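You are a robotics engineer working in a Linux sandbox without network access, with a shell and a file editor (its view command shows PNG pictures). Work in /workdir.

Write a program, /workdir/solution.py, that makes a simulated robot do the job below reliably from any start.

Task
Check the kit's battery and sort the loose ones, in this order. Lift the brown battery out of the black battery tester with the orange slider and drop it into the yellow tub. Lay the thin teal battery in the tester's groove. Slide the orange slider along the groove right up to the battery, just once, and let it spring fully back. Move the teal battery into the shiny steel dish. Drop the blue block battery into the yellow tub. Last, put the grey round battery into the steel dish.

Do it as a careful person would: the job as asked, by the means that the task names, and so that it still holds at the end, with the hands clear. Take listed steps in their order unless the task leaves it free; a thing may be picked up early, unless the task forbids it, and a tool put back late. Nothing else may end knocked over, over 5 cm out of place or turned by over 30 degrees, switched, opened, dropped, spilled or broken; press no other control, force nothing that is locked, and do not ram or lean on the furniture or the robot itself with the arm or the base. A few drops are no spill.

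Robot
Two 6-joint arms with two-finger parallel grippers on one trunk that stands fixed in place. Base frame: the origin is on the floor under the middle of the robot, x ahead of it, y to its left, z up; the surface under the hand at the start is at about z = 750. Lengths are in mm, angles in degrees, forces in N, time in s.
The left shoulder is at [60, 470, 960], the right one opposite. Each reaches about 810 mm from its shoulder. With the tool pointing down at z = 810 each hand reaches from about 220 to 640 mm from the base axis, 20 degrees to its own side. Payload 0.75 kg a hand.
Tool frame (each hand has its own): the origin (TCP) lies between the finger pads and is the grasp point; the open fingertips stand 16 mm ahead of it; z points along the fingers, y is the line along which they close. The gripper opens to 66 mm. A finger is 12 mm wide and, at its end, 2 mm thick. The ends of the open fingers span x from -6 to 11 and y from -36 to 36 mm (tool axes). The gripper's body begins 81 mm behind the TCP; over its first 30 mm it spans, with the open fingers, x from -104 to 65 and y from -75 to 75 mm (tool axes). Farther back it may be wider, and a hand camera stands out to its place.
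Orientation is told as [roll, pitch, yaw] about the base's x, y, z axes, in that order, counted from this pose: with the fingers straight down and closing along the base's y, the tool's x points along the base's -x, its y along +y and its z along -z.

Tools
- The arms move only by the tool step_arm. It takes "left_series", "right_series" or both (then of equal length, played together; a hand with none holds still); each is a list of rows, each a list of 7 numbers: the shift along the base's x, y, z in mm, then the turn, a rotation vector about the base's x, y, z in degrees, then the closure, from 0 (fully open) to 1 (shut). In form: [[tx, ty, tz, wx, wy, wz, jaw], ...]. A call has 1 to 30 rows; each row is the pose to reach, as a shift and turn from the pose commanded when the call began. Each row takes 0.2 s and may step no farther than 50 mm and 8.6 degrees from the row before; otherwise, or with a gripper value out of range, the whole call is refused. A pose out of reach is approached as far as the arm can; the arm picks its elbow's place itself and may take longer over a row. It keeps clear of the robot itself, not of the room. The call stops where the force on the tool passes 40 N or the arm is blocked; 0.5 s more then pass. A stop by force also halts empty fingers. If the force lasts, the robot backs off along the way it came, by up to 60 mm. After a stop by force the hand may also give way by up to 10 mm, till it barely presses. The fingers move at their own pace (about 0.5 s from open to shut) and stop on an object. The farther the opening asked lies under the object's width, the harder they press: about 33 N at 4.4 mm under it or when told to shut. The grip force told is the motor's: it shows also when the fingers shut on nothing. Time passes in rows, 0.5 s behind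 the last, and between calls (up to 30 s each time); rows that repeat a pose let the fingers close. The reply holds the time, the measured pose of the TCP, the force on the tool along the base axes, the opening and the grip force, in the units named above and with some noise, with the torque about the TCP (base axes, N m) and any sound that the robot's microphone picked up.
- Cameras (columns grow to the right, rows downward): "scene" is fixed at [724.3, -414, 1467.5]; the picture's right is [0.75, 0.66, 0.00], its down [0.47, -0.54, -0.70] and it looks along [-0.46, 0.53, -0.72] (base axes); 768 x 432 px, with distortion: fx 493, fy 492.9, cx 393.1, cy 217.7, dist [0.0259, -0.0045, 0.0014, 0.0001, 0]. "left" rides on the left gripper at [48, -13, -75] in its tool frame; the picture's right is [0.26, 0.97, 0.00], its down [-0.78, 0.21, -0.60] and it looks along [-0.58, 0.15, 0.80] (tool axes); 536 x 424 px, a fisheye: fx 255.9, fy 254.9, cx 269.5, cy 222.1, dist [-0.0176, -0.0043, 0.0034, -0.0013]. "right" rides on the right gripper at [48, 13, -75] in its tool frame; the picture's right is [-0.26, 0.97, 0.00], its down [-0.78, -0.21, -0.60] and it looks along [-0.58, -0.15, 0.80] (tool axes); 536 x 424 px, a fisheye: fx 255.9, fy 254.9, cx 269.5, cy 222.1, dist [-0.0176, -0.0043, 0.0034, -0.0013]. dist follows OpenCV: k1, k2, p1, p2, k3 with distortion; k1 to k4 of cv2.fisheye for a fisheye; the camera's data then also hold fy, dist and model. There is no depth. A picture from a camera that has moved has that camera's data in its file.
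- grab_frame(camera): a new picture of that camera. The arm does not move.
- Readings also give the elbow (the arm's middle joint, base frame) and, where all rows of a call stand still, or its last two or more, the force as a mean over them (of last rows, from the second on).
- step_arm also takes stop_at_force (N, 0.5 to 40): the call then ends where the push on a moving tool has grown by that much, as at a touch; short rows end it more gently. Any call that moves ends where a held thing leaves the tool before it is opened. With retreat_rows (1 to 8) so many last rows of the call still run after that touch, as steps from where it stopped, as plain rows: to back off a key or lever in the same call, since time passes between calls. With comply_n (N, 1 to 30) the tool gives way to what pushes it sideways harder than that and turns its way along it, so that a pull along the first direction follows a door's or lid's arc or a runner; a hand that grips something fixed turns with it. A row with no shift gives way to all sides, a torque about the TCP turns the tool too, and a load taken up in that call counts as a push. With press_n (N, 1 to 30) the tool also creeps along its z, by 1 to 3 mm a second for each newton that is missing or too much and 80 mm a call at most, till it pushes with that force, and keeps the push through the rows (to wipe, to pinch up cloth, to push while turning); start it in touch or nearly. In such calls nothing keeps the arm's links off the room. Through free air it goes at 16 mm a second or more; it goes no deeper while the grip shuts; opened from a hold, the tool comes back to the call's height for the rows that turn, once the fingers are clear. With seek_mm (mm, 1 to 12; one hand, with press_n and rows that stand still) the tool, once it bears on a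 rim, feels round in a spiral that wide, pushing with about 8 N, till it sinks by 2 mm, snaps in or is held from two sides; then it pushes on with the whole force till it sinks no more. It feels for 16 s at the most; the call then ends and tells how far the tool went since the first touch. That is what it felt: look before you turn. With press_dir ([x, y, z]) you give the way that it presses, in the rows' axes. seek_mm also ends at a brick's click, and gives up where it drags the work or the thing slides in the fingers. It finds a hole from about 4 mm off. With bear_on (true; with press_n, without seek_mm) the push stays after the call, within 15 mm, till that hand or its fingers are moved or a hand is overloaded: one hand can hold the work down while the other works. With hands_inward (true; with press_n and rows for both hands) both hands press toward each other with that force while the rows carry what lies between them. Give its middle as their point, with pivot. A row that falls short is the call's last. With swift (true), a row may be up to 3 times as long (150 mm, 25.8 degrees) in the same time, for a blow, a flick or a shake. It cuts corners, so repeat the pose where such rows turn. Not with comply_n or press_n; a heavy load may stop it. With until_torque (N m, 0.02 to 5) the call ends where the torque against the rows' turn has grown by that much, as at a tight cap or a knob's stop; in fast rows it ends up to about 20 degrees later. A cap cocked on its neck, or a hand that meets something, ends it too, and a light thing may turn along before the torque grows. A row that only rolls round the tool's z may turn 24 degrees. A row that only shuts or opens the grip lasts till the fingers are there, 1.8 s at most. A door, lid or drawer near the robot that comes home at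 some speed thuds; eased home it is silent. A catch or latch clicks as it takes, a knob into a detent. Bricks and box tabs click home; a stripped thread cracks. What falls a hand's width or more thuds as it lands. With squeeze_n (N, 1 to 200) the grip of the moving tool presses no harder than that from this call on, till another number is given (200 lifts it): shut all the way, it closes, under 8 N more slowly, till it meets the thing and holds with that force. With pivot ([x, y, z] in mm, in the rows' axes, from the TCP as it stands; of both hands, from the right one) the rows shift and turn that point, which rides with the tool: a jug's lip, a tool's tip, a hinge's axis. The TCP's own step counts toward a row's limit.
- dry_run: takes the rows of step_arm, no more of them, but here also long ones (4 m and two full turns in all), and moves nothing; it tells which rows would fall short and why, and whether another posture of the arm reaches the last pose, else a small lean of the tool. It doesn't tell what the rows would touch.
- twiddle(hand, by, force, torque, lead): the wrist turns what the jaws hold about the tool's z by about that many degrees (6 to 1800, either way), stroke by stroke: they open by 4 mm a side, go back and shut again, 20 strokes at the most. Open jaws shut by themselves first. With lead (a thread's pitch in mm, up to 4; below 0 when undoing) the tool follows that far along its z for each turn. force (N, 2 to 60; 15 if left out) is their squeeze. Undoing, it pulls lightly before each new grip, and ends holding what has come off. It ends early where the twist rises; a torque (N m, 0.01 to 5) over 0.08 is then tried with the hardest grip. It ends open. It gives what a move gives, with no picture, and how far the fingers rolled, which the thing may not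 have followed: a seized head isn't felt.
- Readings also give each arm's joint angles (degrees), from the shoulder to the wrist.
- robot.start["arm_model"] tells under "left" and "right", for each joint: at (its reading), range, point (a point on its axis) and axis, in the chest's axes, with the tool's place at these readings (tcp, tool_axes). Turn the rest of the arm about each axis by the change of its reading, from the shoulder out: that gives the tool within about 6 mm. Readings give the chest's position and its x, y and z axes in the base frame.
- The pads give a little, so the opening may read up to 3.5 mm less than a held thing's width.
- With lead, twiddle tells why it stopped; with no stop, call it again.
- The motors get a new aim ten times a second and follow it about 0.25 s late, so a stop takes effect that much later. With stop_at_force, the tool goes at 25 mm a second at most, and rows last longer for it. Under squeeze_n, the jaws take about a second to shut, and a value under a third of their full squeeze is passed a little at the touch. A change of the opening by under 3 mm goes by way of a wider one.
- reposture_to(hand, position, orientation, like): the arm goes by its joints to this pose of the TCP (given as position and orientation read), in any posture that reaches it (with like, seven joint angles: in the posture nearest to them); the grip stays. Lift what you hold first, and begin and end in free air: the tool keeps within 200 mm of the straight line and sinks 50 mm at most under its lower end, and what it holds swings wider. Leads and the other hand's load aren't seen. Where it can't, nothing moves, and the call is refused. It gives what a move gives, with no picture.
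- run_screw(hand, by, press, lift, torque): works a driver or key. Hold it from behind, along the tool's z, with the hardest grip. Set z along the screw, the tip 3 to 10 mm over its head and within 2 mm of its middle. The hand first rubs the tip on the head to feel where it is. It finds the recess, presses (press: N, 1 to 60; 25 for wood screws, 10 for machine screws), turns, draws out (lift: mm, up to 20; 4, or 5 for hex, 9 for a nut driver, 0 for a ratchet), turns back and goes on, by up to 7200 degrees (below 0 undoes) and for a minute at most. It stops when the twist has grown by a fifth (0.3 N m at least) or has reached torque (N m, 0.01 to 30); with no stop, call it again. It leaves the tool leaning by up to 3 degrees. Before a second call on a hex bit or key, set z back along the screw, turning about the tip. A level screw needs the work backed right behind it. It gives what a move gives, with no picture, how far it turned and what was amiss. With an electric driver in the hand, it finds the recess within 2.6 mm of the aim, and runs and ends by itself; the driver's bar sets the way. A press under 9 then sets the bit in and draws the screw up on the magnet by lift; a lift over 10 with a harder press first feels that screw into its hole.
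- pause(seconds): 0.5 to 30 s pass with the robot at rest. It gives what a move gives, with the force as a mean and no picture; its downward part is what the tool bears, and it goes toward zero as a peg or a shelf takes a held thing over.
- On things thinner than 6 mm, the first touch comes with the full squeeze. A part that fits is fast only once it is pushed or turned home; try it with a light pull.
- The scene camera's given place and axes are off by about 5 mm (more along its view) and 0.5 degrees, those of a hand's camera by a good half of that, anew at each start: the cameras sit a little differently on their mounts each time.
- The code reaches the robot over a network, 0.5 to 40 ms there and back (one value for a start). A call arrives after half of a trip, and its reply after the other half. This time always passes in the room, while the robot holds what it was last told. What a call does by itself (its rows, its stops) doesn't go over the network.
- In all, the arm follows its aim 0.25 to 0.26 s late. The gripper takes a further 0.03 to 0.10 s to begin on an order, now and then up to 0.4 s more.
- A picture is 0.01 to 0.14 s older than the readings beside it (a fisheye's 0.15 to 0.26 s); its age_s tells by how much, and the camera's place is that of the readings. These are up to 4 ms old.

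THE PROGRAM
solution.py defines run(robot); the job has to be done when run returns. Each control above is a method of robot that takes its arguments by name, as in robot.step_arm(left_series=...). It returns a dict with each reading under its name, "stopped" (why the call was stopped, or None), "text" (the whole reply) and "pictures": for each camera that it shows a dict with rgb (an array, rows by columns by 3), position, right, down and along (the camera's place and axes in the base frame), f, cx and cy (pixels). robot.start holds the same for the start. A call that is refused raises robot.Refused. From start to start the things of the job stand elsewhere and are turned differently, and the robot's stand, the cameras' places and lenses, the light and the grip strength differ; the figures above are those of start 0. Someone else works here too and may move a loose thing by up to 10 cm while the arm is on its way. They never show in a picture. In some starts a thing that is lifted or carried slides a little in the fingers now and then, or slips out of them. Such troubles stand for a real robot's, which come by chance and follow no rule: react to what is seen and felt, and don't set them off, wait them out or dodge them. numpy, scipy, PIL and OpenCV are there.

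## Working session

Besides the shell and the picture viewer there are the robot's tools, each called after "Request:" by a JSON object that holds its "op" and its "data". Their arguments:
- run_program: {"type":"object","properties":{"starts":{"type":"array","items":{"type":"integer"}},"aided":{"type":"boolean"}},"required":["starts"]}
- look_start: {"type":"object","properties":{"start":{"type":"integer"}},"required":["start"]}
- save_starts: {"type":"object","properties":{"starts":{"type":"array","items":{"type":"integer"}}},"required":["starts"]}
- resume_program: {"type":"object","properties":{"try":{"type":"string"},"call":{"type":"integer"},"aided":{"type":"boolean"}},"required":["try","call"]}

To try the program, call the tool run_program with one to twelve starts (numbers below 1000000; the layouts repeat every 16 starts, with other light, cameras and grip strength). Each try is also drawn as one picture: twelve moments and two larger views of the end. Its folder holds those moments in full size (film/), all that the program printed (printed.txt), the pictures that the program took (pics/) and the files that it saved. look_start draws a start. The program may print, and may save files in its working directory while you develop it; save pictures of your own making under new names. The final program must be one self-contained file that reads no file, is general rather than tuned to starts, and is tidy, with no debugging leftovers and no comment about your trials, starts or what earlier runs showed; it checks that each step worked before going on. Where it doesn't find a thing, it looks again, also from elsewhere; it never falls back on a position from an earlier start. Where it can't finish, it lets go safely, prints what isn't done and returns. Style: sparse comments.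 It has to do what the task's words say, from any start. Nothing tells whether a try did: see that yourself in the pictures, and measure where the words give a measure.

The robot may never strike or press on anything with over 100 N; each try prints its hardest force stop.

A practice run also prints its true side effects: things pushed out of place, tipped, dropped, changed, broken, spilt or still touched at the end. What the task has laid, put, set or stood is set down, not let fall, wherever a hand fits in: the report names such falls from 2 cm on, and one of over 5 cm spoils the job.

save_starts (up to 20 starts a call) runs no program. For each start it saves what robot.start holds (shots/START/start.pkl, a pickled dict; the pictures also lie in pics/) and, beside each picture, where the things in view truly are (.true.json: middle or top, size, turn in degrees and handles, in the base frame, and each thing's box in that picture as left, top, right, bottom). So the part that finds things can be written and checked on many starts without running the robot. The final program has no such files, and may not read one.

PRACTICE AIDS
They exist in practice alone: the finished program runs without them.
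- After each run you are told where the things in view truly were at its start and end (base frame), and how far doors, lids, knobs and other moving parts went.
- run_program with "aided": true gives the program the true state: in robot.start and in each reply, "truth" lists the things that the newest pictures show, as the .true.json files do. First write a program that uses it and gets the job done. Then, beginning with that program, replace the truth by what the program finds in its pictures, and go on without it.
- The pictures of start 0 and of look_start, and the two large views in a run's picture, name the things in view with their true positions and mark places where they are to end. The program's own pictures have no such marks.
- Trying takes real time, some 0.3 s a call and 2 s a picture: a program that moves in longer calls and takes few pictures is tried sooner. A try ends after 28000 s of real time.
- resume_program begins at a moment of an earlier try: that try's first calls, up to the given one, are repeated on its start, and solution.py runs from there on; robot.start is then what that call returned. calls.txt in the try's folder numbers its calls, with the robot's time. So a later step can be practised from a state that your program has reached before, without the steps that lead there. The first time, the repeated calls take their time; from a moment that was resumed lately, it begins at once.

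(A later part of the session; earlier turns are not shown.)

View /tmp/a.png

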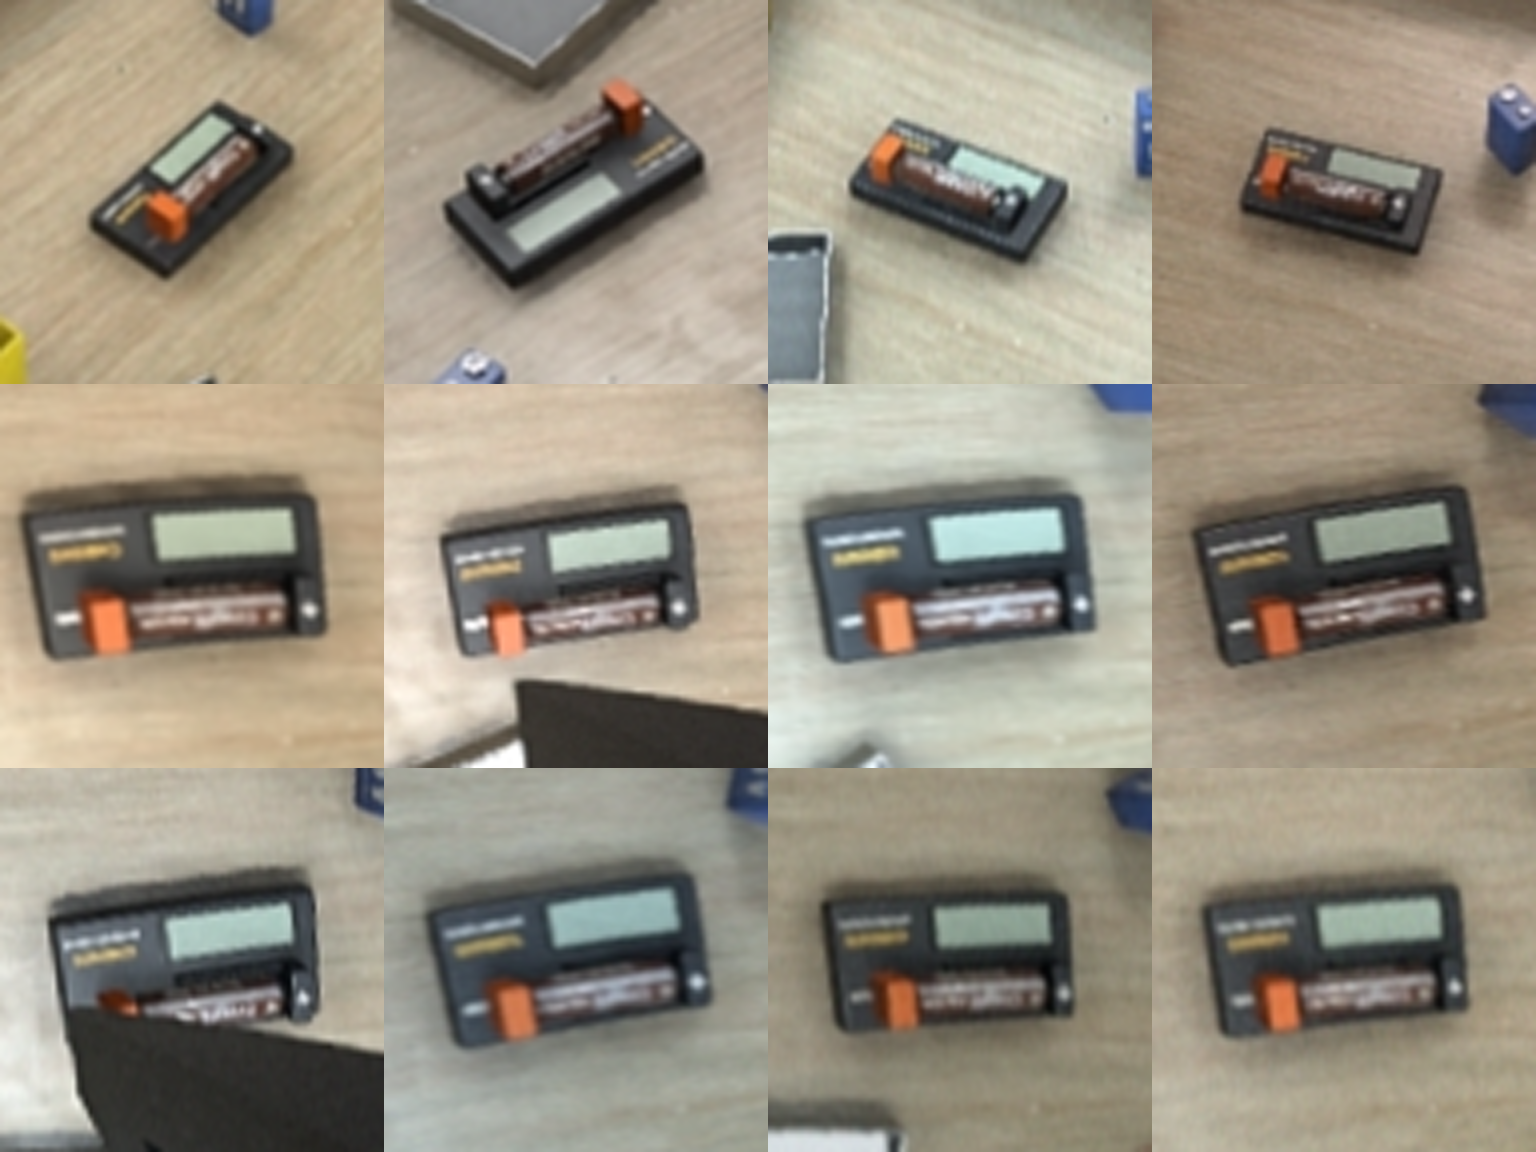

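View /tmp/m2.png

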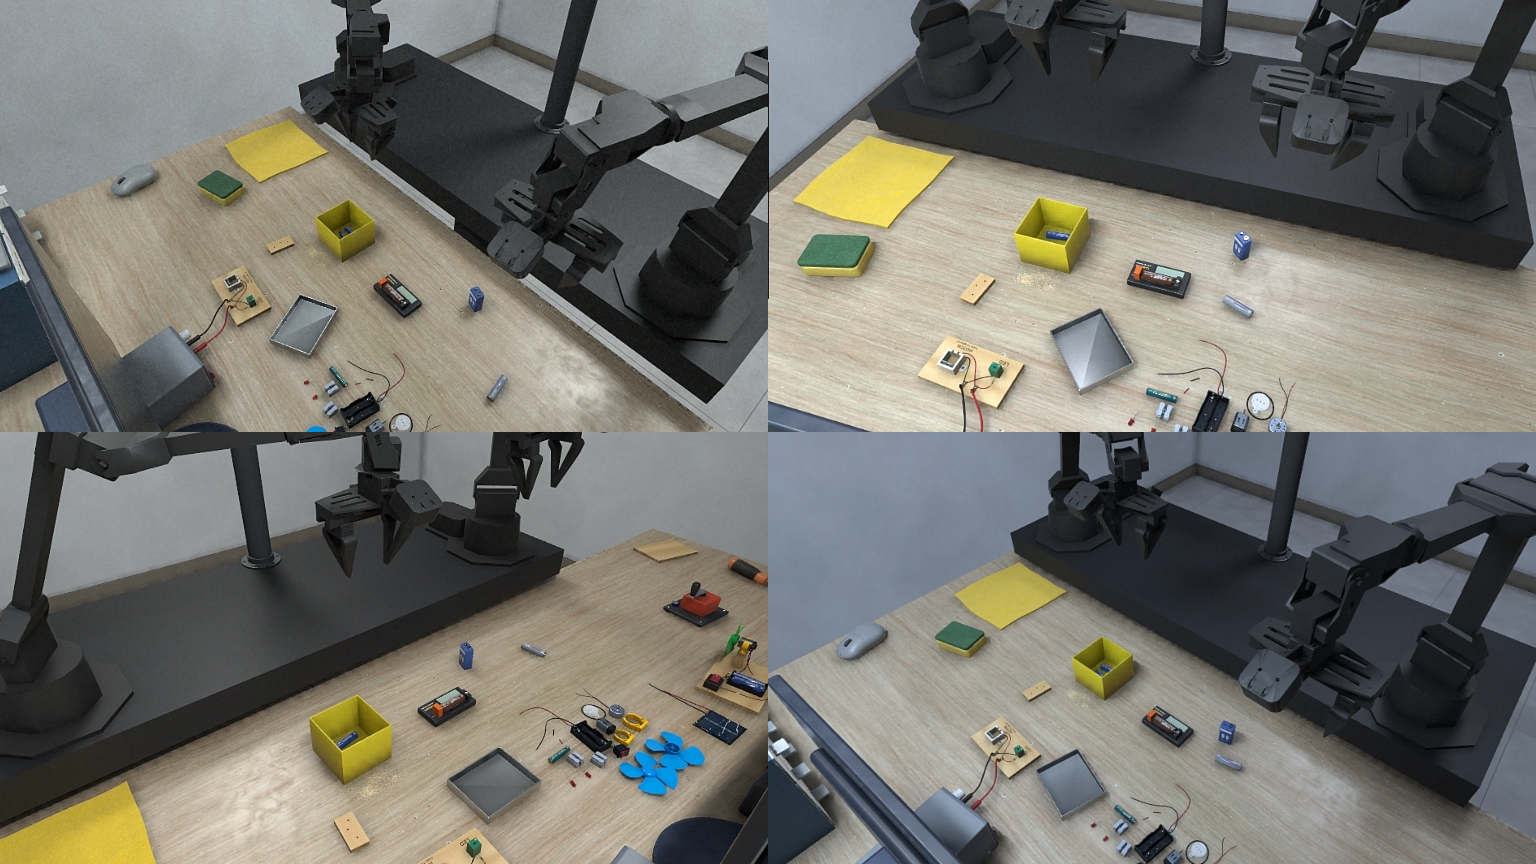

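```bash
mkdir -p /workdir/dev; cd /workdir; cat > solution.py <<'EOF'
import numpy as np, pickle, time
from scipy.spatial.transform import Rotation as Rot
R0=np.diag([-1.,1,-1])
def ori(rpy): return Rot.from_euler('xyz',rpy,degrees=True).as_matrix()@R0
LOG=[]
def run(robot):
    st=robot.start
    print([m for m in dir(robot) if not m.startswith('_')])
    print(st.keys())
    cmd={h:[np.array(st[h+'_position']),ori(st[h+'_orientation']),0.] for h in('left','right')}
    def rec(kind,r,**k):
        LOG.append(dict(kind=kind,r=r,**k))
    def move(h,p,R,jaw=None,v=40,w=7,hold=2,**kw):
        p0,Ra,j0=cmd[h]
        if jaw is None: jaw=j0
        d=np.array(p,float)-p0; rv=Rot.from_matrix(R@Ra.T).as_rotvec(degrees=True)
        n=max(1,int(np.ceil(max(np.linalg.norm(d)/v,np.linalg.norm(rv)/w))))
        rows=[[*(d*k/n),*(rv*k/n),jaw] for k in list(range(1,n+1))+[n]*hold]
        r=robot.step_arm(**{h+'_series':[[float(x) for x in row] for row in rows]},**kw)
        cmd[h]=[np.array(p,float),R,jaw]
        e=Rot.from_matrix(ori(r[h+'_orientation'])@R.T).as_rotvec(degrees=True)
        print(h,np.round(p,1),'err',np.round(np.array(r[h+'_position'])-p,1),np.round(e,1),r['stopped'],list(r.get('pictures',{})),r[h+'_ft_force'],r[h+'_gripper_width'],r[h+'_joint angles'],r['time_s'])
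        rec('move',r,cmd=(h,np.array(p),R,jaw))
        return r
    def grab(c):
        r=robot.grab_frame(camera=c); rec('grab',r,cam=c); return r
    rec('start',st)
    r=move('right',[300,-330,1000],ori([0,0,0]))
    print(r['text'])
    r=grab('scene'); print(r['text']); print(r.keys())
    T=np.array([370,61,771.])
    for yaw in(-90,90):
        R=ori([0,0,yaw])
        move('left',T+[0,0,160],R); grab('left')
        move('left',T+[0,0,100],R); grab('left')
        move('left',T+[0,0,50],R,0.55); grab('left')
        move('left',T+[0,0,35],R,1.0); grab('left')
        move('left',T+[0,25,35],R,0.); grab('left')
        move('left',T+[0,0,160],R)
    R=ori([0,0,0])
    move('left',T+[0,0,160],R); grab('left')
    move('left',T+[20,0,50],R); grab('left')
    move('left',T+[-20,0,50],R); grab('left')
    move('left',T+[0,0,120],R)
    B=np.array([549,124,755.])
    R=ori([-15,0,-90]); R=Rot.from_euler('x',-15,degrees=True).as_matrix()@ori([0,0,-90])
    move('left',B+[0,0,120],R); grab('left')
    move('left',B+[0,0,50],R); grab('left')
    move('left',B+[0,0,120],R)
    R=Rot.from_euler('x',-15,degrees=True).as_matrix()@ori([0,0,90])
    move('left',B+[0,0,120],R); grab('left')
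    move('left',B+[0,0,50],R); grab('left')
    r=robot.dry_run(left_series=[[0,-300,0,0,0,0,0]]); print(r['text'], r.keys())
    pickle.dump(LOG,open('log.pkl','wb'))
EOF
```

```text
(no output)
```

Request:
{"op": "run_program", "data": {"starts": [0], "aided": true}}

```text
start 0: the program ran to its end; ended at 46 s after 41 calls; force stops 0; side effects: none; picture: runs/002_start0/film.png
truly, at the start (base frame, mm): double-a battery middle [370.0, 61.0, 771.0], turned -90.0 degrees; spent battery tub middle [345.0, -130.0, 785.0], turned -90.0 degrees; triple-a battery middle [549.0, 124.0, 755.0], turned -90.0 degrees; tester groove top [370.0, 61.0, 764.0], turned -90.0 degrees; tester slider middle [370.0, 28.0, 773.0], slid to -0.0 (shut 0.0, open 14.0); steel parts dish middle [473.0, -78.0, 758.0], turned -20.0 degrees; block battery middle [304.0, 170.0, 774.0], turned -7.0 degrees; rechargeable battery middle [374.0, 313.0, 757.0], turned -90.0 degrees; triple-a battery middle [368.0, -124.0, 758.0], turned -86.0 degrees; double-a battery middle [325.0, -130.0, 760.0], turned -82.0 degrees; triple-a battery middle [348.0, -133.0, 758.0], turned -99.0 degrees; battery tester middle [360.0, 60.0, 764.0], turned -90.0 degrees; drilled plywood offcut middle [465.0, -212.0, 754.0], turned -8.0 degrees; red holder lead middle [476.0, 186.0, 751.0]; test jig middle [595.0, -145.0, 764.0], turned -94.0 degrees; black motor lead middle [501.0, 285.0, 751.0]
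truly, at the end (base frame, mm): double-a battery middle [370.0, 61.0, 771.0], turned -90.0 degrees; spent battery tub middle [345.0, -130.0, 785.0], turned -90.0 degrees; triple-a battery middle [549.0, 124.0, 755.0], turned -90.0 degrees; tester groove top [370.0, 61.0, 764.0], turned -90.0 degrees; tester slider middle [370.0, 28.0, 773.0], slid to -0.0 (shut 0.0, open 14.0); steel parts dish middle [473.0, -78.0, 758.0], turned -20.0 degrees; block battery middle [304.0, 170.0, 774.0], turned -7.0 degrees; rechargeable battery middle [374.0, 313.0, 757.0], turned -90.0 degrees; connector lever seven middle [566.0, 130.0, 761.0], turned to -0.0 degrees (shut 0.0, open 16.0); connector lever five middle [567.0, 140.0, 761.0], turned to -0.0 degrees (shut 0.0, open 16.0); connector lever eight middle [576.0, 129.0, 761.0], turned to -0.0 degrees (shut 0.0, open 16.0); connector lever six middle [576.0, 140.0, 761.0], turned to -0.0 degrees (shut 0.0, open 16.0); wire connector middle [571.0, 135.0, 756.0], turned -93.0 degrees; connector lever three middle [589.0, 158.0, 761.0], turned to -0.0 degrees (shut 0.0, open 16.0); connector lever one middle [588.0, 168.0, 761.0], turned to -0.0 degrees (shut 0.0, open 16.0); led middle [594.0, 128.0, 753.0], turned -92.0 degrees
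truly, parts that move: tester slider slides from 0 (shut) to 14 (open) mm: -0 at the start, -0 to -0 on the way, -0 at the end; connector lever seven turns from 0 (shut) to 16 (open) degrees: -0 at the start, -0 to -0 on the way, -0 at the end; connector lever five turns from 0 (shut) to 16 (open) degrees: -0 at the start, -0 to -0 on the way, -0 at the end; holder second spring slides from 0 (shut) to 9 (open) mm: -0 at the start, -0 to -0 on the way, -0 at the end; red rocker turns from -14 (shut) to 14 (open) degrees: 14 at the start, 14 to 14 on the way, 14 at the end; connector lever eight turns from 0 (shut) to 16 (open) degrees: -0 at the start, -0 to -0 on the way, -0 at the end; connector lever six turns from 0 (shut) to 16 (open) degrees: -0 at the start, -0 to -0 on the way, -0 at the end; connector lever three turns from 0 (shut) to 16 (open) degrees: -0 at the start, -0 to -0 on the way, -0 at the end
, 60.5, -39.8] 10.8
left [370.  61. 931.] err [ -2.5   4.5 -19.5] [1.7 2.5 0. ] None [] [-1.1, 1.7, -7.9] 66.0 [52.4, 35.8, 0.0, 65.3, 0.9, 81.8, -37.8] 12.5
left [370.  61. 931.] err [-1.7  4.1 -9.5] [ 2.6  0.7 -0.2] None [] [-6.2, 9.4, -5.2] 66.0 [53.1, 35.2, 0.0, 64.3, -1.0, 82.9, 143.1] 18.6
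left [370.  61. 871.] err [-0.3  1.   4. ] [ 1.4 -0.2 -0.1] None [] [3.4, -3.5, 5.5] 66.0 [53.2, 37.2, 0.0, 69.9, -1.0, 73.8, 143.3] 19.9
left [370.  61. 821.] err [-1.8  0.5  4.5] [ 1.3 -0.2 -0.1] None [] [3.1, -3.9, 5.7] 30.0 [53.3, 40.8, 0.0, 73.4, -1.0, 66.7, 143.6] 21.2
left [370.  61. 806.] err [-1.4  0.1  5.1] [ 1.3 -0.2 -0.1] None [] [2.9, -3.7, 4.9] 0.0 [53.3, 42.2, 0.0, 73.8, -1.0, 64.9, 143.5] 22.3
left [370.  86. 806.] err [ -8.4   4.4 -15.5] [ 3.   1.1 -0.1] None [] [11.3, -17.0, -6.2] 66.0 [51.9, 40.7, 0.0, 81.2, -1.0, 61.1, 142.3] 23.4
left [370.  61. 931.] err [ -2.3   6.1 -20.3] [ 3.4  1.2 -0.3] None [] [-1.5, 2.2, -8.6] 66.0 [53.1, 36.0, 0.0, 65.1, -1.1, 82.3, 142.9] 25.2
left [370.  61. 931.] err [ -2.3   1.5 -16.9] [1.6 0.7 0.3] None [] [14.1, -19.8, 0.6] 66.0 [53.1, 35.3, 0.0, 65.7, -0.4, 80.8, 53.4] 28.7
left [390.  61. 821.] err [-0.3  0.5  4.5] [-0.3 -0.7  0.2] None [] [3.0, -3.7, 5.8] 66.0 [51.2, 42.3, 0.0, 70.5, -0.4, 66.5, 51.6] 30.2
left [350.  61. 821.] err [ -2.4   6.7 -14.9] [1.5 0.7 0.1] None [] [12.9, -17.1, -4.4] 66.0 [54.6, 39.9, 0.0, 79.2, -0.3, 62.5, 54.8] 31.3
left [370.  61. 891.] err [ -4.    5.5 -18.7] [1.8 0.9 0.2] None [] [-1.8, 2.4, -9.1] 66.0 [53.0, 36.9, 0.0, 71.0, -0.4, 74.1, 53.3] 32.6
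left [549. 124. 875.] err [-4.1  2.1 -0.4] [-0.1  1.4 -0.4] None [] [-26.5, 15.8, -2.4] 66.0 [30.8, 51.5, 0.0, 44.8, 14.0, 77.4, -61.7] 36.1
left [549. 124. 805.] err [-3.1  1.6  1.4] [-0.3  1.1 -0.4] None [] [3.5, -1.6, 5.4] 66.0 [30.8, 55.6, 0.0, 50.1, 14.8, 68.0, -64.3] 37.5
left [549. 124. 875.] err [ -8.5   4.2 -29. ] [ 1.   3.6 -0.3] None [] [-2.9, 0.6, -7.1] 66.0 [30.8, 54.0, 0.0, 45.3, 14.2, 76.9, -61.9] 38.8
left [549. 124. 875.] err [ -3.2   3.6 -12.7] [2.  1.2 0.1] None [] [-3.6, 1.8, -2.8] 66.0 [31.3, 52.9, 0.0, 44.1, 12.0, 77.4, 119.5] 44.9
left [549. 124. 805.] err [-1.   2.7  1.7] [ 1.4 -0.2  0.3] None [] [5.8, -2.8, 4.6] 66.0 [31.3, 55.4, 0.0, 50.1, 12.5, 67.5, 117.5] 46.2
left hand would fall short: row 1 (row 1: joint 2 at its end (1 is at the shoulder); short by 238.0 mm and 0.0 degrees; no clear posture reaches the last pose from here) dict_keys(['stopped', 'text', 'left hand would fall short', 'truth', 'pictures'])
```

```bash
cd /workdir; ls runs/002_start0 runs/002_start0/pics | head -40; head -c 3500 runs/002_start0/printed.txt; head -5 runs/002_start0/calls.txt | cut -c1-300; python3 -c "
import cv2,numpy as np,glob
fs=sorted(glob.glob('runs/002_start0/pics/*left.png'))[1:]
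print(fs)
ims=[cv2.imread(f) for f in fs]
cv2.imwrite('/tmp/a.png',np.vstack([np.hstack(ims[0:3]),np.hstack(ims[5:8])]))
cv2.imwrite('/tmp/b.png',np.vstack([np.hstack([ims[3],ims[11],ims[12]]),np.hstack([ims[13],ims[14],ims[16]])]))
"
```

```text
runs/002_start0:
calls.txt
film
film.png
log.pkl
pics
printed.txt
solution.py

runs/002_start0/pics:
000_left.json
000_left.png
000_right.json
000_right.png
000_scene.json
000_scene.png
002_scene.json
002_scene.png
004_left.json
004_left.png
006_left.json
006_left.png
009_left.json
009_left.png
011_left.json
011_left.png
013_left.json
013_left.png
017_left.json
017_left.png
019_left.json
019_left.png
021_left.json
021_left.png
023_left.json
023_left.png
025_left.json
025_left.png
029_left.json
029_left.png
['Refused', 'start']
dict_keys(['stopped', 'text', 'time_s', 'left_position', 'left_orientation', 'left_ft_force', 'left_wrist_torque', 'left_gripper_width', 'left_grip_force', 'left_joint angles', 'left_elbow', 'right_position', 'right_orientation', 'right_ft_force', 'right_wrist_torque', 'right_gripper_width', 'right_grip_force', 'right_joint angles', 'right_elbow', 'chest position', 'chest axes', 'truth', 'pictures', 'arm_model'])
right [ 300 -330 1000] err [-0.9 -0.6  5.2] [ 0.2  0.7 -0.1] None [] [12.3, 8.5, 4.2] 66.0 [29.9, -14.1, 0.0, 115.8, 0.5, 78.9, 29.9] 2.4
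time_s: 2.4
left_position: [373.3, 250.8, 1077.7]
left_orientation: [0.2, 0.6, -0.1]
left_ft_force: [-4.1, 2.4, -4.0]
left_mean force: [-4.74, 2.96, -4.48]
left_wrist_torque: [-0.14, -0.31, 0.03]
left_gripper_width: 66.0
left_grip_force: 0.0
left_joint angles: [34.9, 5.0, 0.0, 80.5, 0.2, 95.2, 34.8]
left_elbow: [129.9, 420.9, 1254.1]
right_position: [299.1, -330.6, 1005.2]
right_orientation: [0.2, 0.7, -0.1]
right_ft_force: [12.3, 8.5, 4.2]
right_mean force: [11.61, 8.12, 3.62]
right_wrist_torque: [-0.17, 0.14, -0.02]
right_gripper_width: 66.0
right_grip_force: 0.1
right_joint angles: [29.9, -14.1, 0.0, 115.8, 0.5, 78.9, 29.9]
right_elbow: [46.9, -477.9, 1265.1]
right joints allow a turn about the tool's z of: [140.0, -200.0]
chest position: [-0.1, 0.1, 960.0]
chest axes: [[1.0, 0.0, 0.0], [0.0, 1.0, 0.0], [0.0, 0.0, 1.0]]
taken
dict_keys(['stopped', 'text', 'taken', 'truth', 'pictures'])
left [370.  61. 931.] err [-1.6  3.2 -0.3] [0.1 1.2 0.3] None [] [-12.8, 16.8, -3.6] 66.0 [52.4, 33.7, 0.0, 65.1, 0.9, 82.0, -37.5] 5.9
left [370.  61. 871.] err [0.3 0.7 4.6] [-0.3  0.9  0.3] None [] [2.7, -2.6, 6.0] 66.0 [52.4, 36.9, 0.0, 70.3, 0.9, 73.2, -37.6] 7.2
left [370.  61. 821.] err [0.5 0.1 4.4] [-0.2  0.9  0.1] None [] [3.1, -3.1, 5.1] 30.0 [52.5, 40.8, 0.0, 73.4, 0.9, 66.2, -37.8] 8.5
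left [370.  61. 806.] err [-0.4  0.9  4.1] [-0.2  0.9  0.1] None [] [3.8, -3.7, 5.1] 0.0 [52.5, 41.9, 0.0, 74.5, 0.9, 64.0, -37.8] 9.7
left [370.  86. 806.] err [ -5.5   5.9 -15.4] [1.4 2.4 0. ] None [] [14.0, -15.6, -6.5] 66.0 [50.8, 40.6, 0.0, 81.5, 1.1, 60.5, -39.8] 10.8
left [370.  61. 931.] err [ -2.5   4.5 -19.5] [1.7 2.5 0. ] None [] [-1.1, 1.7, -7.9] 66.0 [52.4, 35.8, 0.0, 65.3, 0.9, 81.8, -37.8] 12.5
left [370.  61. 931.] err [-1.7  4.1 -9.5] [ 2.6  0.7 -0.2] None [] [-6.2, 9.4, -5.2] 66.0 [53.1, 35.2, 0.0, 64.3, -1.0, 82.9, 143.1] 18.6
left [370.  61. 871.] err [-0.3  1.   4. ] [ 1.4 -0.2 -0.1] None [] [3.4, -3.5, 5.5] 66.0 [53.2, 37.2, 0.0, 69.9, -1.0, 73.8, 143.3] 19.9
left [370.  61. 821.] err [-1.8  0.5  4.5] [ 1.3 -0.2 -0.1] None [] [3.1, -3.9, 5.7] 30.0 [53.3, 40.8, 0.0, 73.4, -1.0, 66.7, 143.6] 21.2
left [370.  61. 806.] err [-1.4  0.1  5.1] [ 1.3 -0.2 -0.1] None [] [2.9, -3.7, 4.9] 0.0 [53.3, 42.2, 0.0, 73.8, -1.0, 64.9, 143.5] 22.3
left [370.  86. 806.] err [ -8.4   4.4 -15.5] [ 3.   1.1 -0.1] None [] [11.3, -17.0, -6.2] 66.0 [51.9, 40.7, 0.0, 81.2, -1.0, 61.1, 142.3] 23.4
left [370.  61. 931.] err [ -2.3   6.1 -20.3] [ 3.4  1.2 -0.3] None [] [-1.5, 2.2, -8.6] 66.0 [53.1, 36.0, 0.0, 65.1, -1.1, 82.3, 142.9] 25.2
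left [370.  61. 931.] err [ -2.3   1.5 -16.9] [1.6 0.7 0.3] None [] [14.1, -19.8, 0.6] 66.0 [53.1, 35.3, 0.0, 65.7, -0.4, 80.8, 53.4] 28.7
left [390.  61. 821.] err [-0.3  0.5  4.5] [-0.3 -0.7  0.2] None [] [3.0, -3.7, 5.8] 66.0 [51.2, 42.3, 0.0, 70.5, -0.4, 66.5, 51.6] 30.2
left [350.  61. 821.] err [ -2.4   6.7 -14.9] [1.5 0.7 0.1] None [] [12.9, -17.1, -4.4] 66.0 1 2.4 s step_arm
2 2.4 s grab_frame
3 5.9 s step_arm
4 5.9 s grab_frame
5 7.2 s step_arm
['runs/002_start0/pics/004_left.png', 'runs/002_start0/pics/006_left.png', 'runs/002_start0/pics/009_left.png', 'runs/002_start0/pics/011_left.png', 'runs/002_start0/pics/013_left.png', 'runs/002_start0/pics/017_left.png', 'runs/002_start0/pics/019_left.png', 'runs/002_start0/pics/021_left.png', 'runs/002_start0/pics/023_left.png', 'runs/002_start0/pics/025_left.png', 'runs/002_start0/pics/029_left.png', 'runs/002_start0/pics/032_left.png', 'runs/002_start0/pics/034_left.png', 'runs/002_start0/pics/038_left.png', 'runs/002_start0/pics/040_left.png', 'runs/002_start0/pics/044_left.png', 'runs/002_start0/pics/046_left.png']
```

View /tmp/a.png

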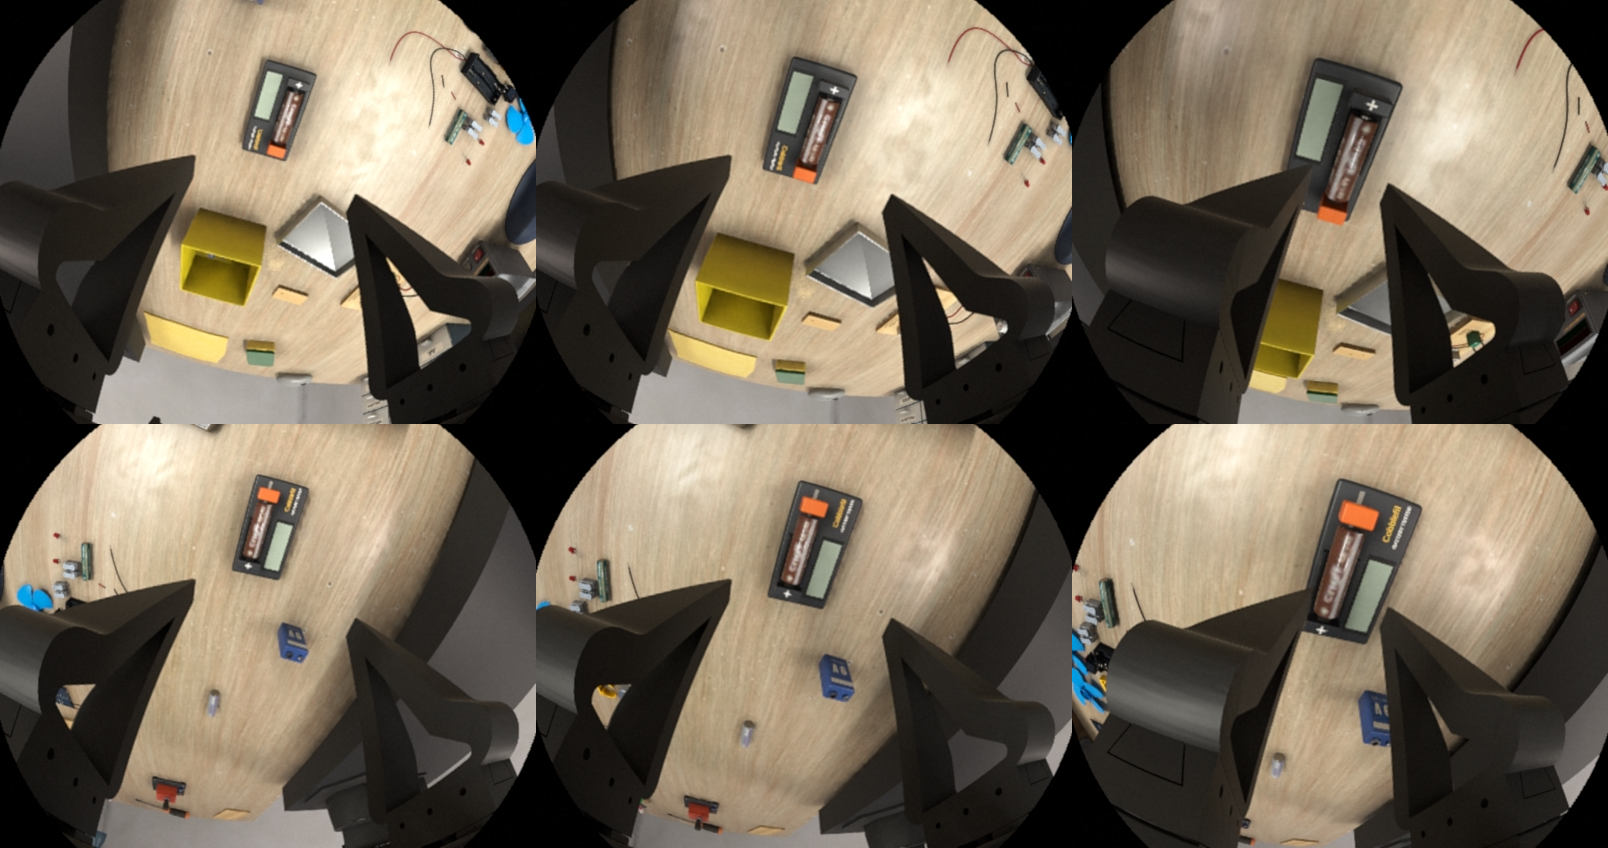

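View /tmp/b.png

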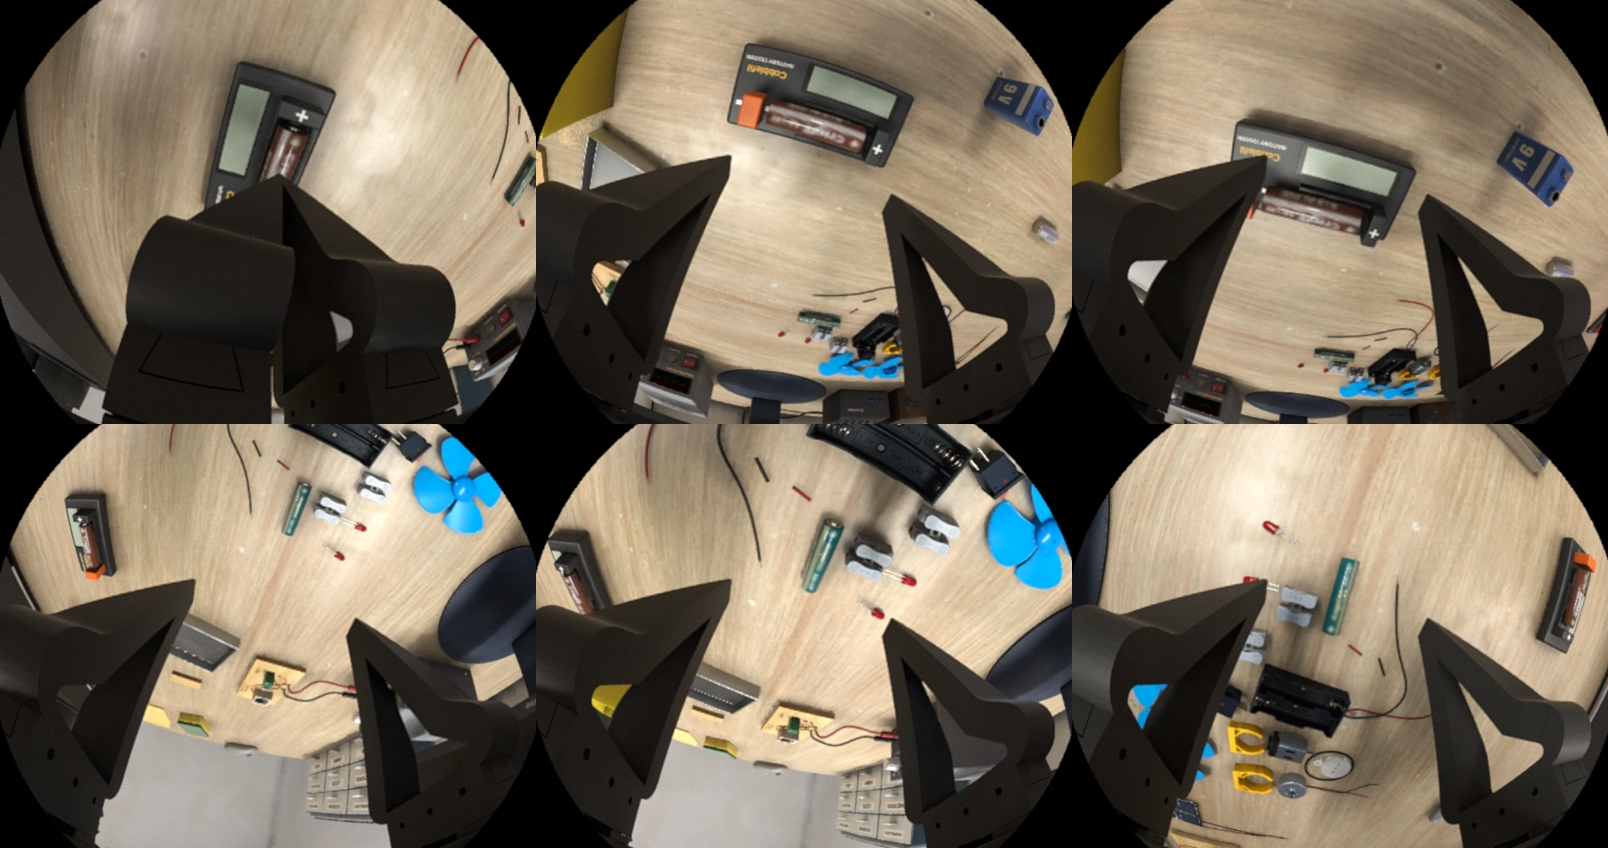

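```bash
cd /workdir; cat > dev/common.py <<'EOF'
import numpy as np, cv2, pickle, glob, json
from scipy.spatial.transform import Rotation as Rot
R0=np.diag([-1.,1,-1])
def ori(rpy): return Rot.from_euler('xyz',rpy,degrees=True).as_matrix()@R0
def camR(p): 
    R=np.array([p['right'],p['down'],p['along']],float).T
    u,_,vt=np.linalg.svd(R); return u@vt
def projc(p,X):
    X=np.atleast_2d(X); d=p['dist']
    if p['model']=='fisheye':
        r=np.hypot(X[:,0],X[:,1])+1e-12; t=np.arctan2(r,X[:,2]); t2=t*t
        s=t*(1+t2*(d[0]+t2*(d[1]+t2*(d[2]+t2*d[3]))))/r
        x,y=X[:,0]*s,X[:,1]*s
    else:
        a,b=X[:,0]/X[:,2],X[:,1]/X[:,2]; r2=a*a+b*b
        k=1+r2*(d[0]+r2*(d[1]+r2*d[4]))
        x=a*k+2*d[2]*a*b+d[3]*(r2+2*a*a); y=b*k+d[2]*(r2+2*b*b)+2*d[3]*a*b
    return np.c_[p['f']*x+p['cx'],p['fy']*y+p['cy']]
def proj(p,X,R=None,c=None):
    R=camR(p) if R is None else R; c=p['position'] if c is None else c
    return projc(p,(np.atleast_2d(X)-c)@R)
def rayc(p,uv):
    uv=np.atleast_2d(uv).astype(float); d=p['dist']
    x=(uv[:,0]-p['cx'])/p['f']; y=(uv[:,1]-p['cy'])/p['fy']
    if p['model']=='fisheye':
        r=np.hypot(x,y)+1e-12; t=r.copy()
        for _ in range(8):
            t2=t*t; t=r/(1+t2*(d[0]+t2*(d[1]+t2*(d[2]+t2*d[3]))))
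        return np.c_[x/r*np.sin(t),y/r*np.sin(t),np.cos(t)]
    a,b=x.copy(),y.copy()
    for _ in range(8):
        r2=a*a+b*b;k=1+r2*(d[0]+r2*(d[1]+r2*d[4]))
        a,b=(x-2*d[2]*a*b-d[3]*(r2+2*a*a))/k,(y-d[2]*(r2+2*b*b)-2*d[3]*a*b)/k
    v=np.c_[a,b,np.ones_like(a)]; return v/np.linalg.norm(v,axis=1)[:,None]
def zoom(rgb,x0,y0,w,h,k,gamma=1.0,grid=10):
    im=rgb[y0:y0+h,x0:x0+w,::-1].astype(np.float32)/255
    im=(np.clip(cv2.resize(im,None,fx=k,fy=k,interpolation=cv2.INTER_CUBIC),0,1)**gamma*255).astype(np.uint8).copy()
    if grid:
        for x in range(-(-x0//grid)*grid,x0+w,grid):
            X=int((x-x0+.5)*k); cv2.line(im,(X,0),(X,6),(255,0,0),1)
            if x%(2*grid)==0: cv2.putText(im,str(x),(X-10,18),0,.35,(255,0,0),1)
        for y in range(-(-y0//grid)*grid,y0+h,grid):
            Y=int((y-y0+.5)*k); cv2.line(im,(0,Y),(6,Y),(255,0,0),1)
            if y%(2*grid)==0: cv2.putText(im,str(y),(8,Y+4),0,.35,(255,0,0),1)
    return im
EOF
cat > /tmp/z.py <<'EOF'
import sys; sys.path.insert(0,'/workdir/dev')
from common import *
L=pickle.load(open('/workdir/runs/002_start0/log.pkl','rb'))
P=[l['r']['pictures']['left'] for l in L if l['kind']=='grab' and l['cam']=='left']
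a=zoom(P[11]['rgb'],185,35,200,140,4,.5); b=zoom(P[12]['rgb'],150,112,200,140,4,.5)
c=zoom(P[2]['rgb'],200,50,133,180,4,.5);d=zoom(P[7]['rgb'],220,48,133,180,4,.5);e=zoom(P[3]['rgb'],203,50,134,180,4,.5)
cv2.imwrite('/tmp/a.png',np.vstack([np.hstack([a,b]),np.hstack([c,d,e])]))
EOF
python3 /tmp/z.py
```

```text
(no output)
```

View /tmp/a.png

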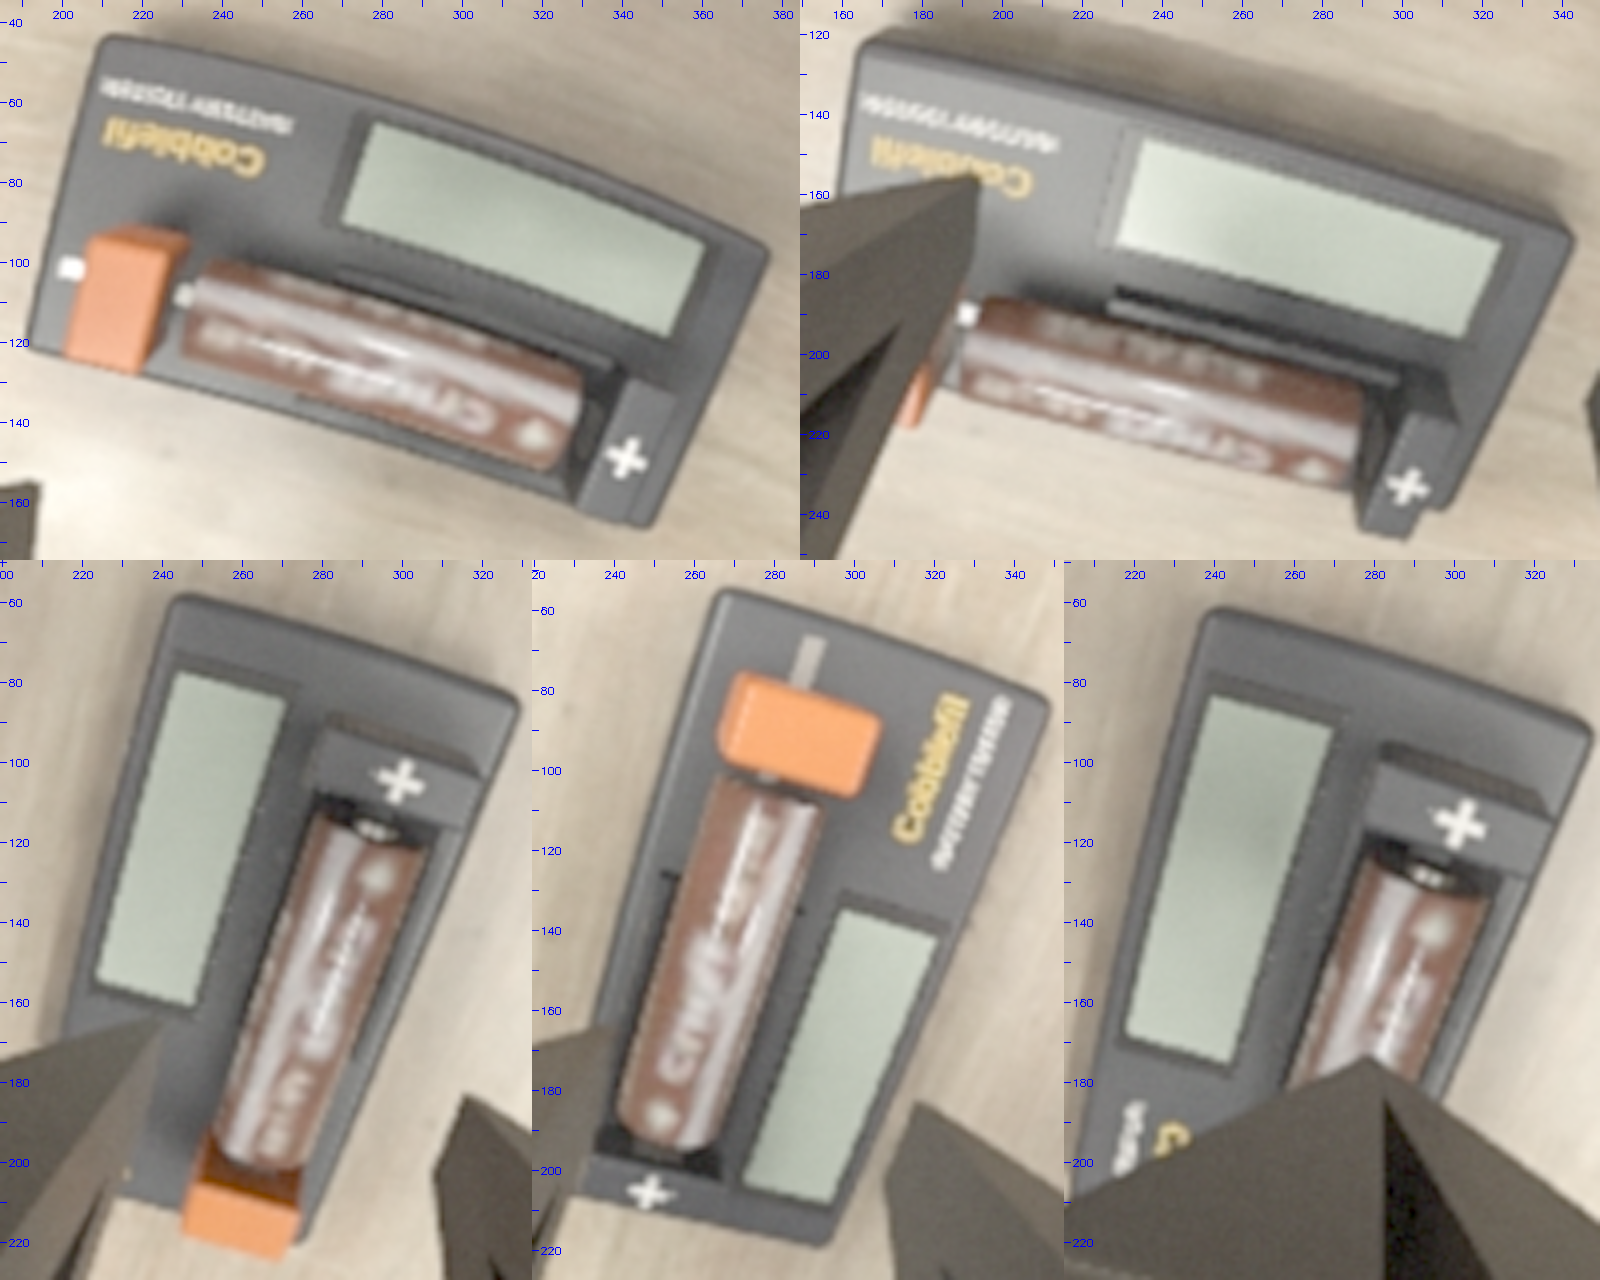

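```bash
cd /workdir; cat > /tmp/z.py <<'EOF'
import sys; sys.path.insert(0,'/workdir/dev')
from common import *
from scipy.optimize import least_squares
np.set_printoptions(precision=2,suppress=True,linewidth=170)
L=pickle.load(open('/workdir/runs/002_start0/log.pkl','rb'))
G=[l['r'] for l in L if l['kind']=='grab' and l['cam']=='left']
print(type(G[0]['truth']), [ (t['name'],t.get('box')) for t in (G[2]['truth'] if isinstance(G[2]['truth'],list) else G[2]['truth']['things'])])
print([t for t in G[2]['truth'] if t['name']=='battery tester'])
P=[g['pictures']['left'] for g in G]
# hand marks
def px(pts,x0,y0,ox,oy): return np.array([[x0+(x-ox)/4-.375,y0+(y-oy)/4-.375] for x,y in pts])
names=['dA','dB','dC','dD','plus','sA','sB','sC','sD','pA','pB','pC','pD']
init=np.array([[-28,-3,.5],[-28,39,.5],[-15,39,.5],[-15,-3,.5],[0,32,14],[-9,-38,18],[-9,-28,18],[9,-28,18],[9,-38,18],[-10,28,14],[-10,36,14],[10,36,14],[10,28,14.]])
obs={11:(dict(dA=(372,122),dB=(706,245),dC=(671,338),dD=(341,224),plus=(626,458),sA=(90,237),sB=(166,256),sC=(139,375),sD=(64,360),pA=(623,378),pB=(672,393),pC=(628,525),pD=(577,512)),(185,35,0,0)),
12:(dict(dA=(1143,139),dB=(1502,242),dC=(1466,339),dD=(1114,243),plus=(1407,487),pA=(1406,410),pB=(1455,425),pC=(1409,541),pD=(1361,528)),(150,112,800,0)),
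2:(dict(dB=(176,672),dC=(285,698),dD=(194,1006),dA=(95,982),plus=(400,780),sB=(190,1180),sC=(298,1208),sD=(283,1261),sA=(181,1231),pB=(324,727),pC=(480,777),pD=(465,832),pA=(312,788)),(200,50,0,560)),
7:(dict(dD=(842,907),dA=(936,936),dB=(831,1204),dC=(743,1181),plus=(649,1193),sD=(738,678),sA=(881,718),sB=(857,797),sC=(720,755)),(220,48,532,560)),
3:(dict(dB=(1210,694),dC=(1333,728),dD=(1231,1065),dA=(1122,1037),plus=(1459,823)),(203,50,1064,560))}
T=np.array([370,61,764.])
def model(g):
    x0,x1,y0,y1,zp,yp,zs,ws,wp,tp,ts=g
    return np.array([[x0,y0,.5],[x0,y1,.5],[x1,y1,.5],[x1,y0,.5],[0,yp,zp],[-ws,-33-ts,zs],[-ws,-33+ts,zs],[ws,-33+ts,zs],[ws,-33-ts,zs],[-wp,yp-tp,zp],[-wp,yp+tp,zp],[wp,yp+tp,zp],[wp,yp-tp,zp]])
def res(v):
    M=model(v[:11]);out=[(v[5]-32.5)*3]
    for i,(k,(o,a)) in enumerate(obs.items()):
        d=v[11+6*i:17+6*i];p=P[k]
        R=Rot.from_rotvec(d[:3],degrees=True).as_matrix()@camR(p)
        X=np.array([M[names.index(n)] for n in o])+T
        out+=list((proj(p,X,R,p['position']+d[3:])-px(o.values(),*a)).ravel())
    return np.array(out)
s=least_squares(res,np.r_[-28,-15,-3,39,14,32,18,9,10,4,5,np.zeros(30)])
print(s.x[:11],np.std(s.fun)); print(s.x[11:].reshape(-1,6))
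ims=[]
for i,k in enumerate(obs):
    d=s.x[11+6*i:17+6*i];p=P[k]
    R=Rot.from_rotvec(d[:3],degrees=True).as_matrix()@camR(p)
    xx,yy=np.meshgrid(np.arange(-42,22,.2),np.arange(-56,56,.2))
    uv=proj(p,np.c_[xx.ravel(),yy.ravel(),0*xx.ravel()]+T,R,p['position']+d[3:]).astype(np.float32)
    im=cv2.remap(p['rgb'][...,::-1],uv[:,0].reshape(xx.shape),uv[:,1].reshape(xx.shape),cv2.INTER_CUBIC)
    im=((im/255.)**.5*255).astype(np.uint8)
    cv2.rectangle(im,(40,35),(280,515),(0,0,255),1)
    ims.append(im)
cv2.imwrite('/tmp/a.png',np.hstack(ims))
EOF
python3 /tmp/z.py
```

```text
<class 'list'> [('double-a battery', None), ('spent battery tub', None), ('triple-a battery', None), ('tester groove', None), ('tester slider', None), ('steel parts dish', None), ('block battery', None), ('rechargeable battery', None), ('battery tester', None), ('red holder lead', None), ('black holder lead', None), ('sleeve offcut', None), ('sleeve offcut', None), ('triple-a battery', None), ('triple-a battery', None), ('double-a battery', None)]
[{'name': 'battery tester', 'centre': [360.0, 60.0, 764.0], 'size': [96.0, 48.0, 28.0], 'yaw': -90.0, 'tilt': 0, 'foot_top_z': [750.0, 778.0]}]
[-29.51 -15.19 -10.36  35.86  13.25  32.5   16.46   7.94   9.28   3.43   4.78] 0.5675418716210819
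[[-4.89  3.08  0.78  2.87  9.14  1.33]
 [-6.09  3.25  0.25  3.2  12.18  2.25]
 [-3.13  2.59  1.93 -1.04  6.95 -5.04]
 [-0.55  3.98  1.6   7.33  2.9  -5.32]
 [-2.82  1.74  2.11 -2.82  6.38 -4.9 ]]
```

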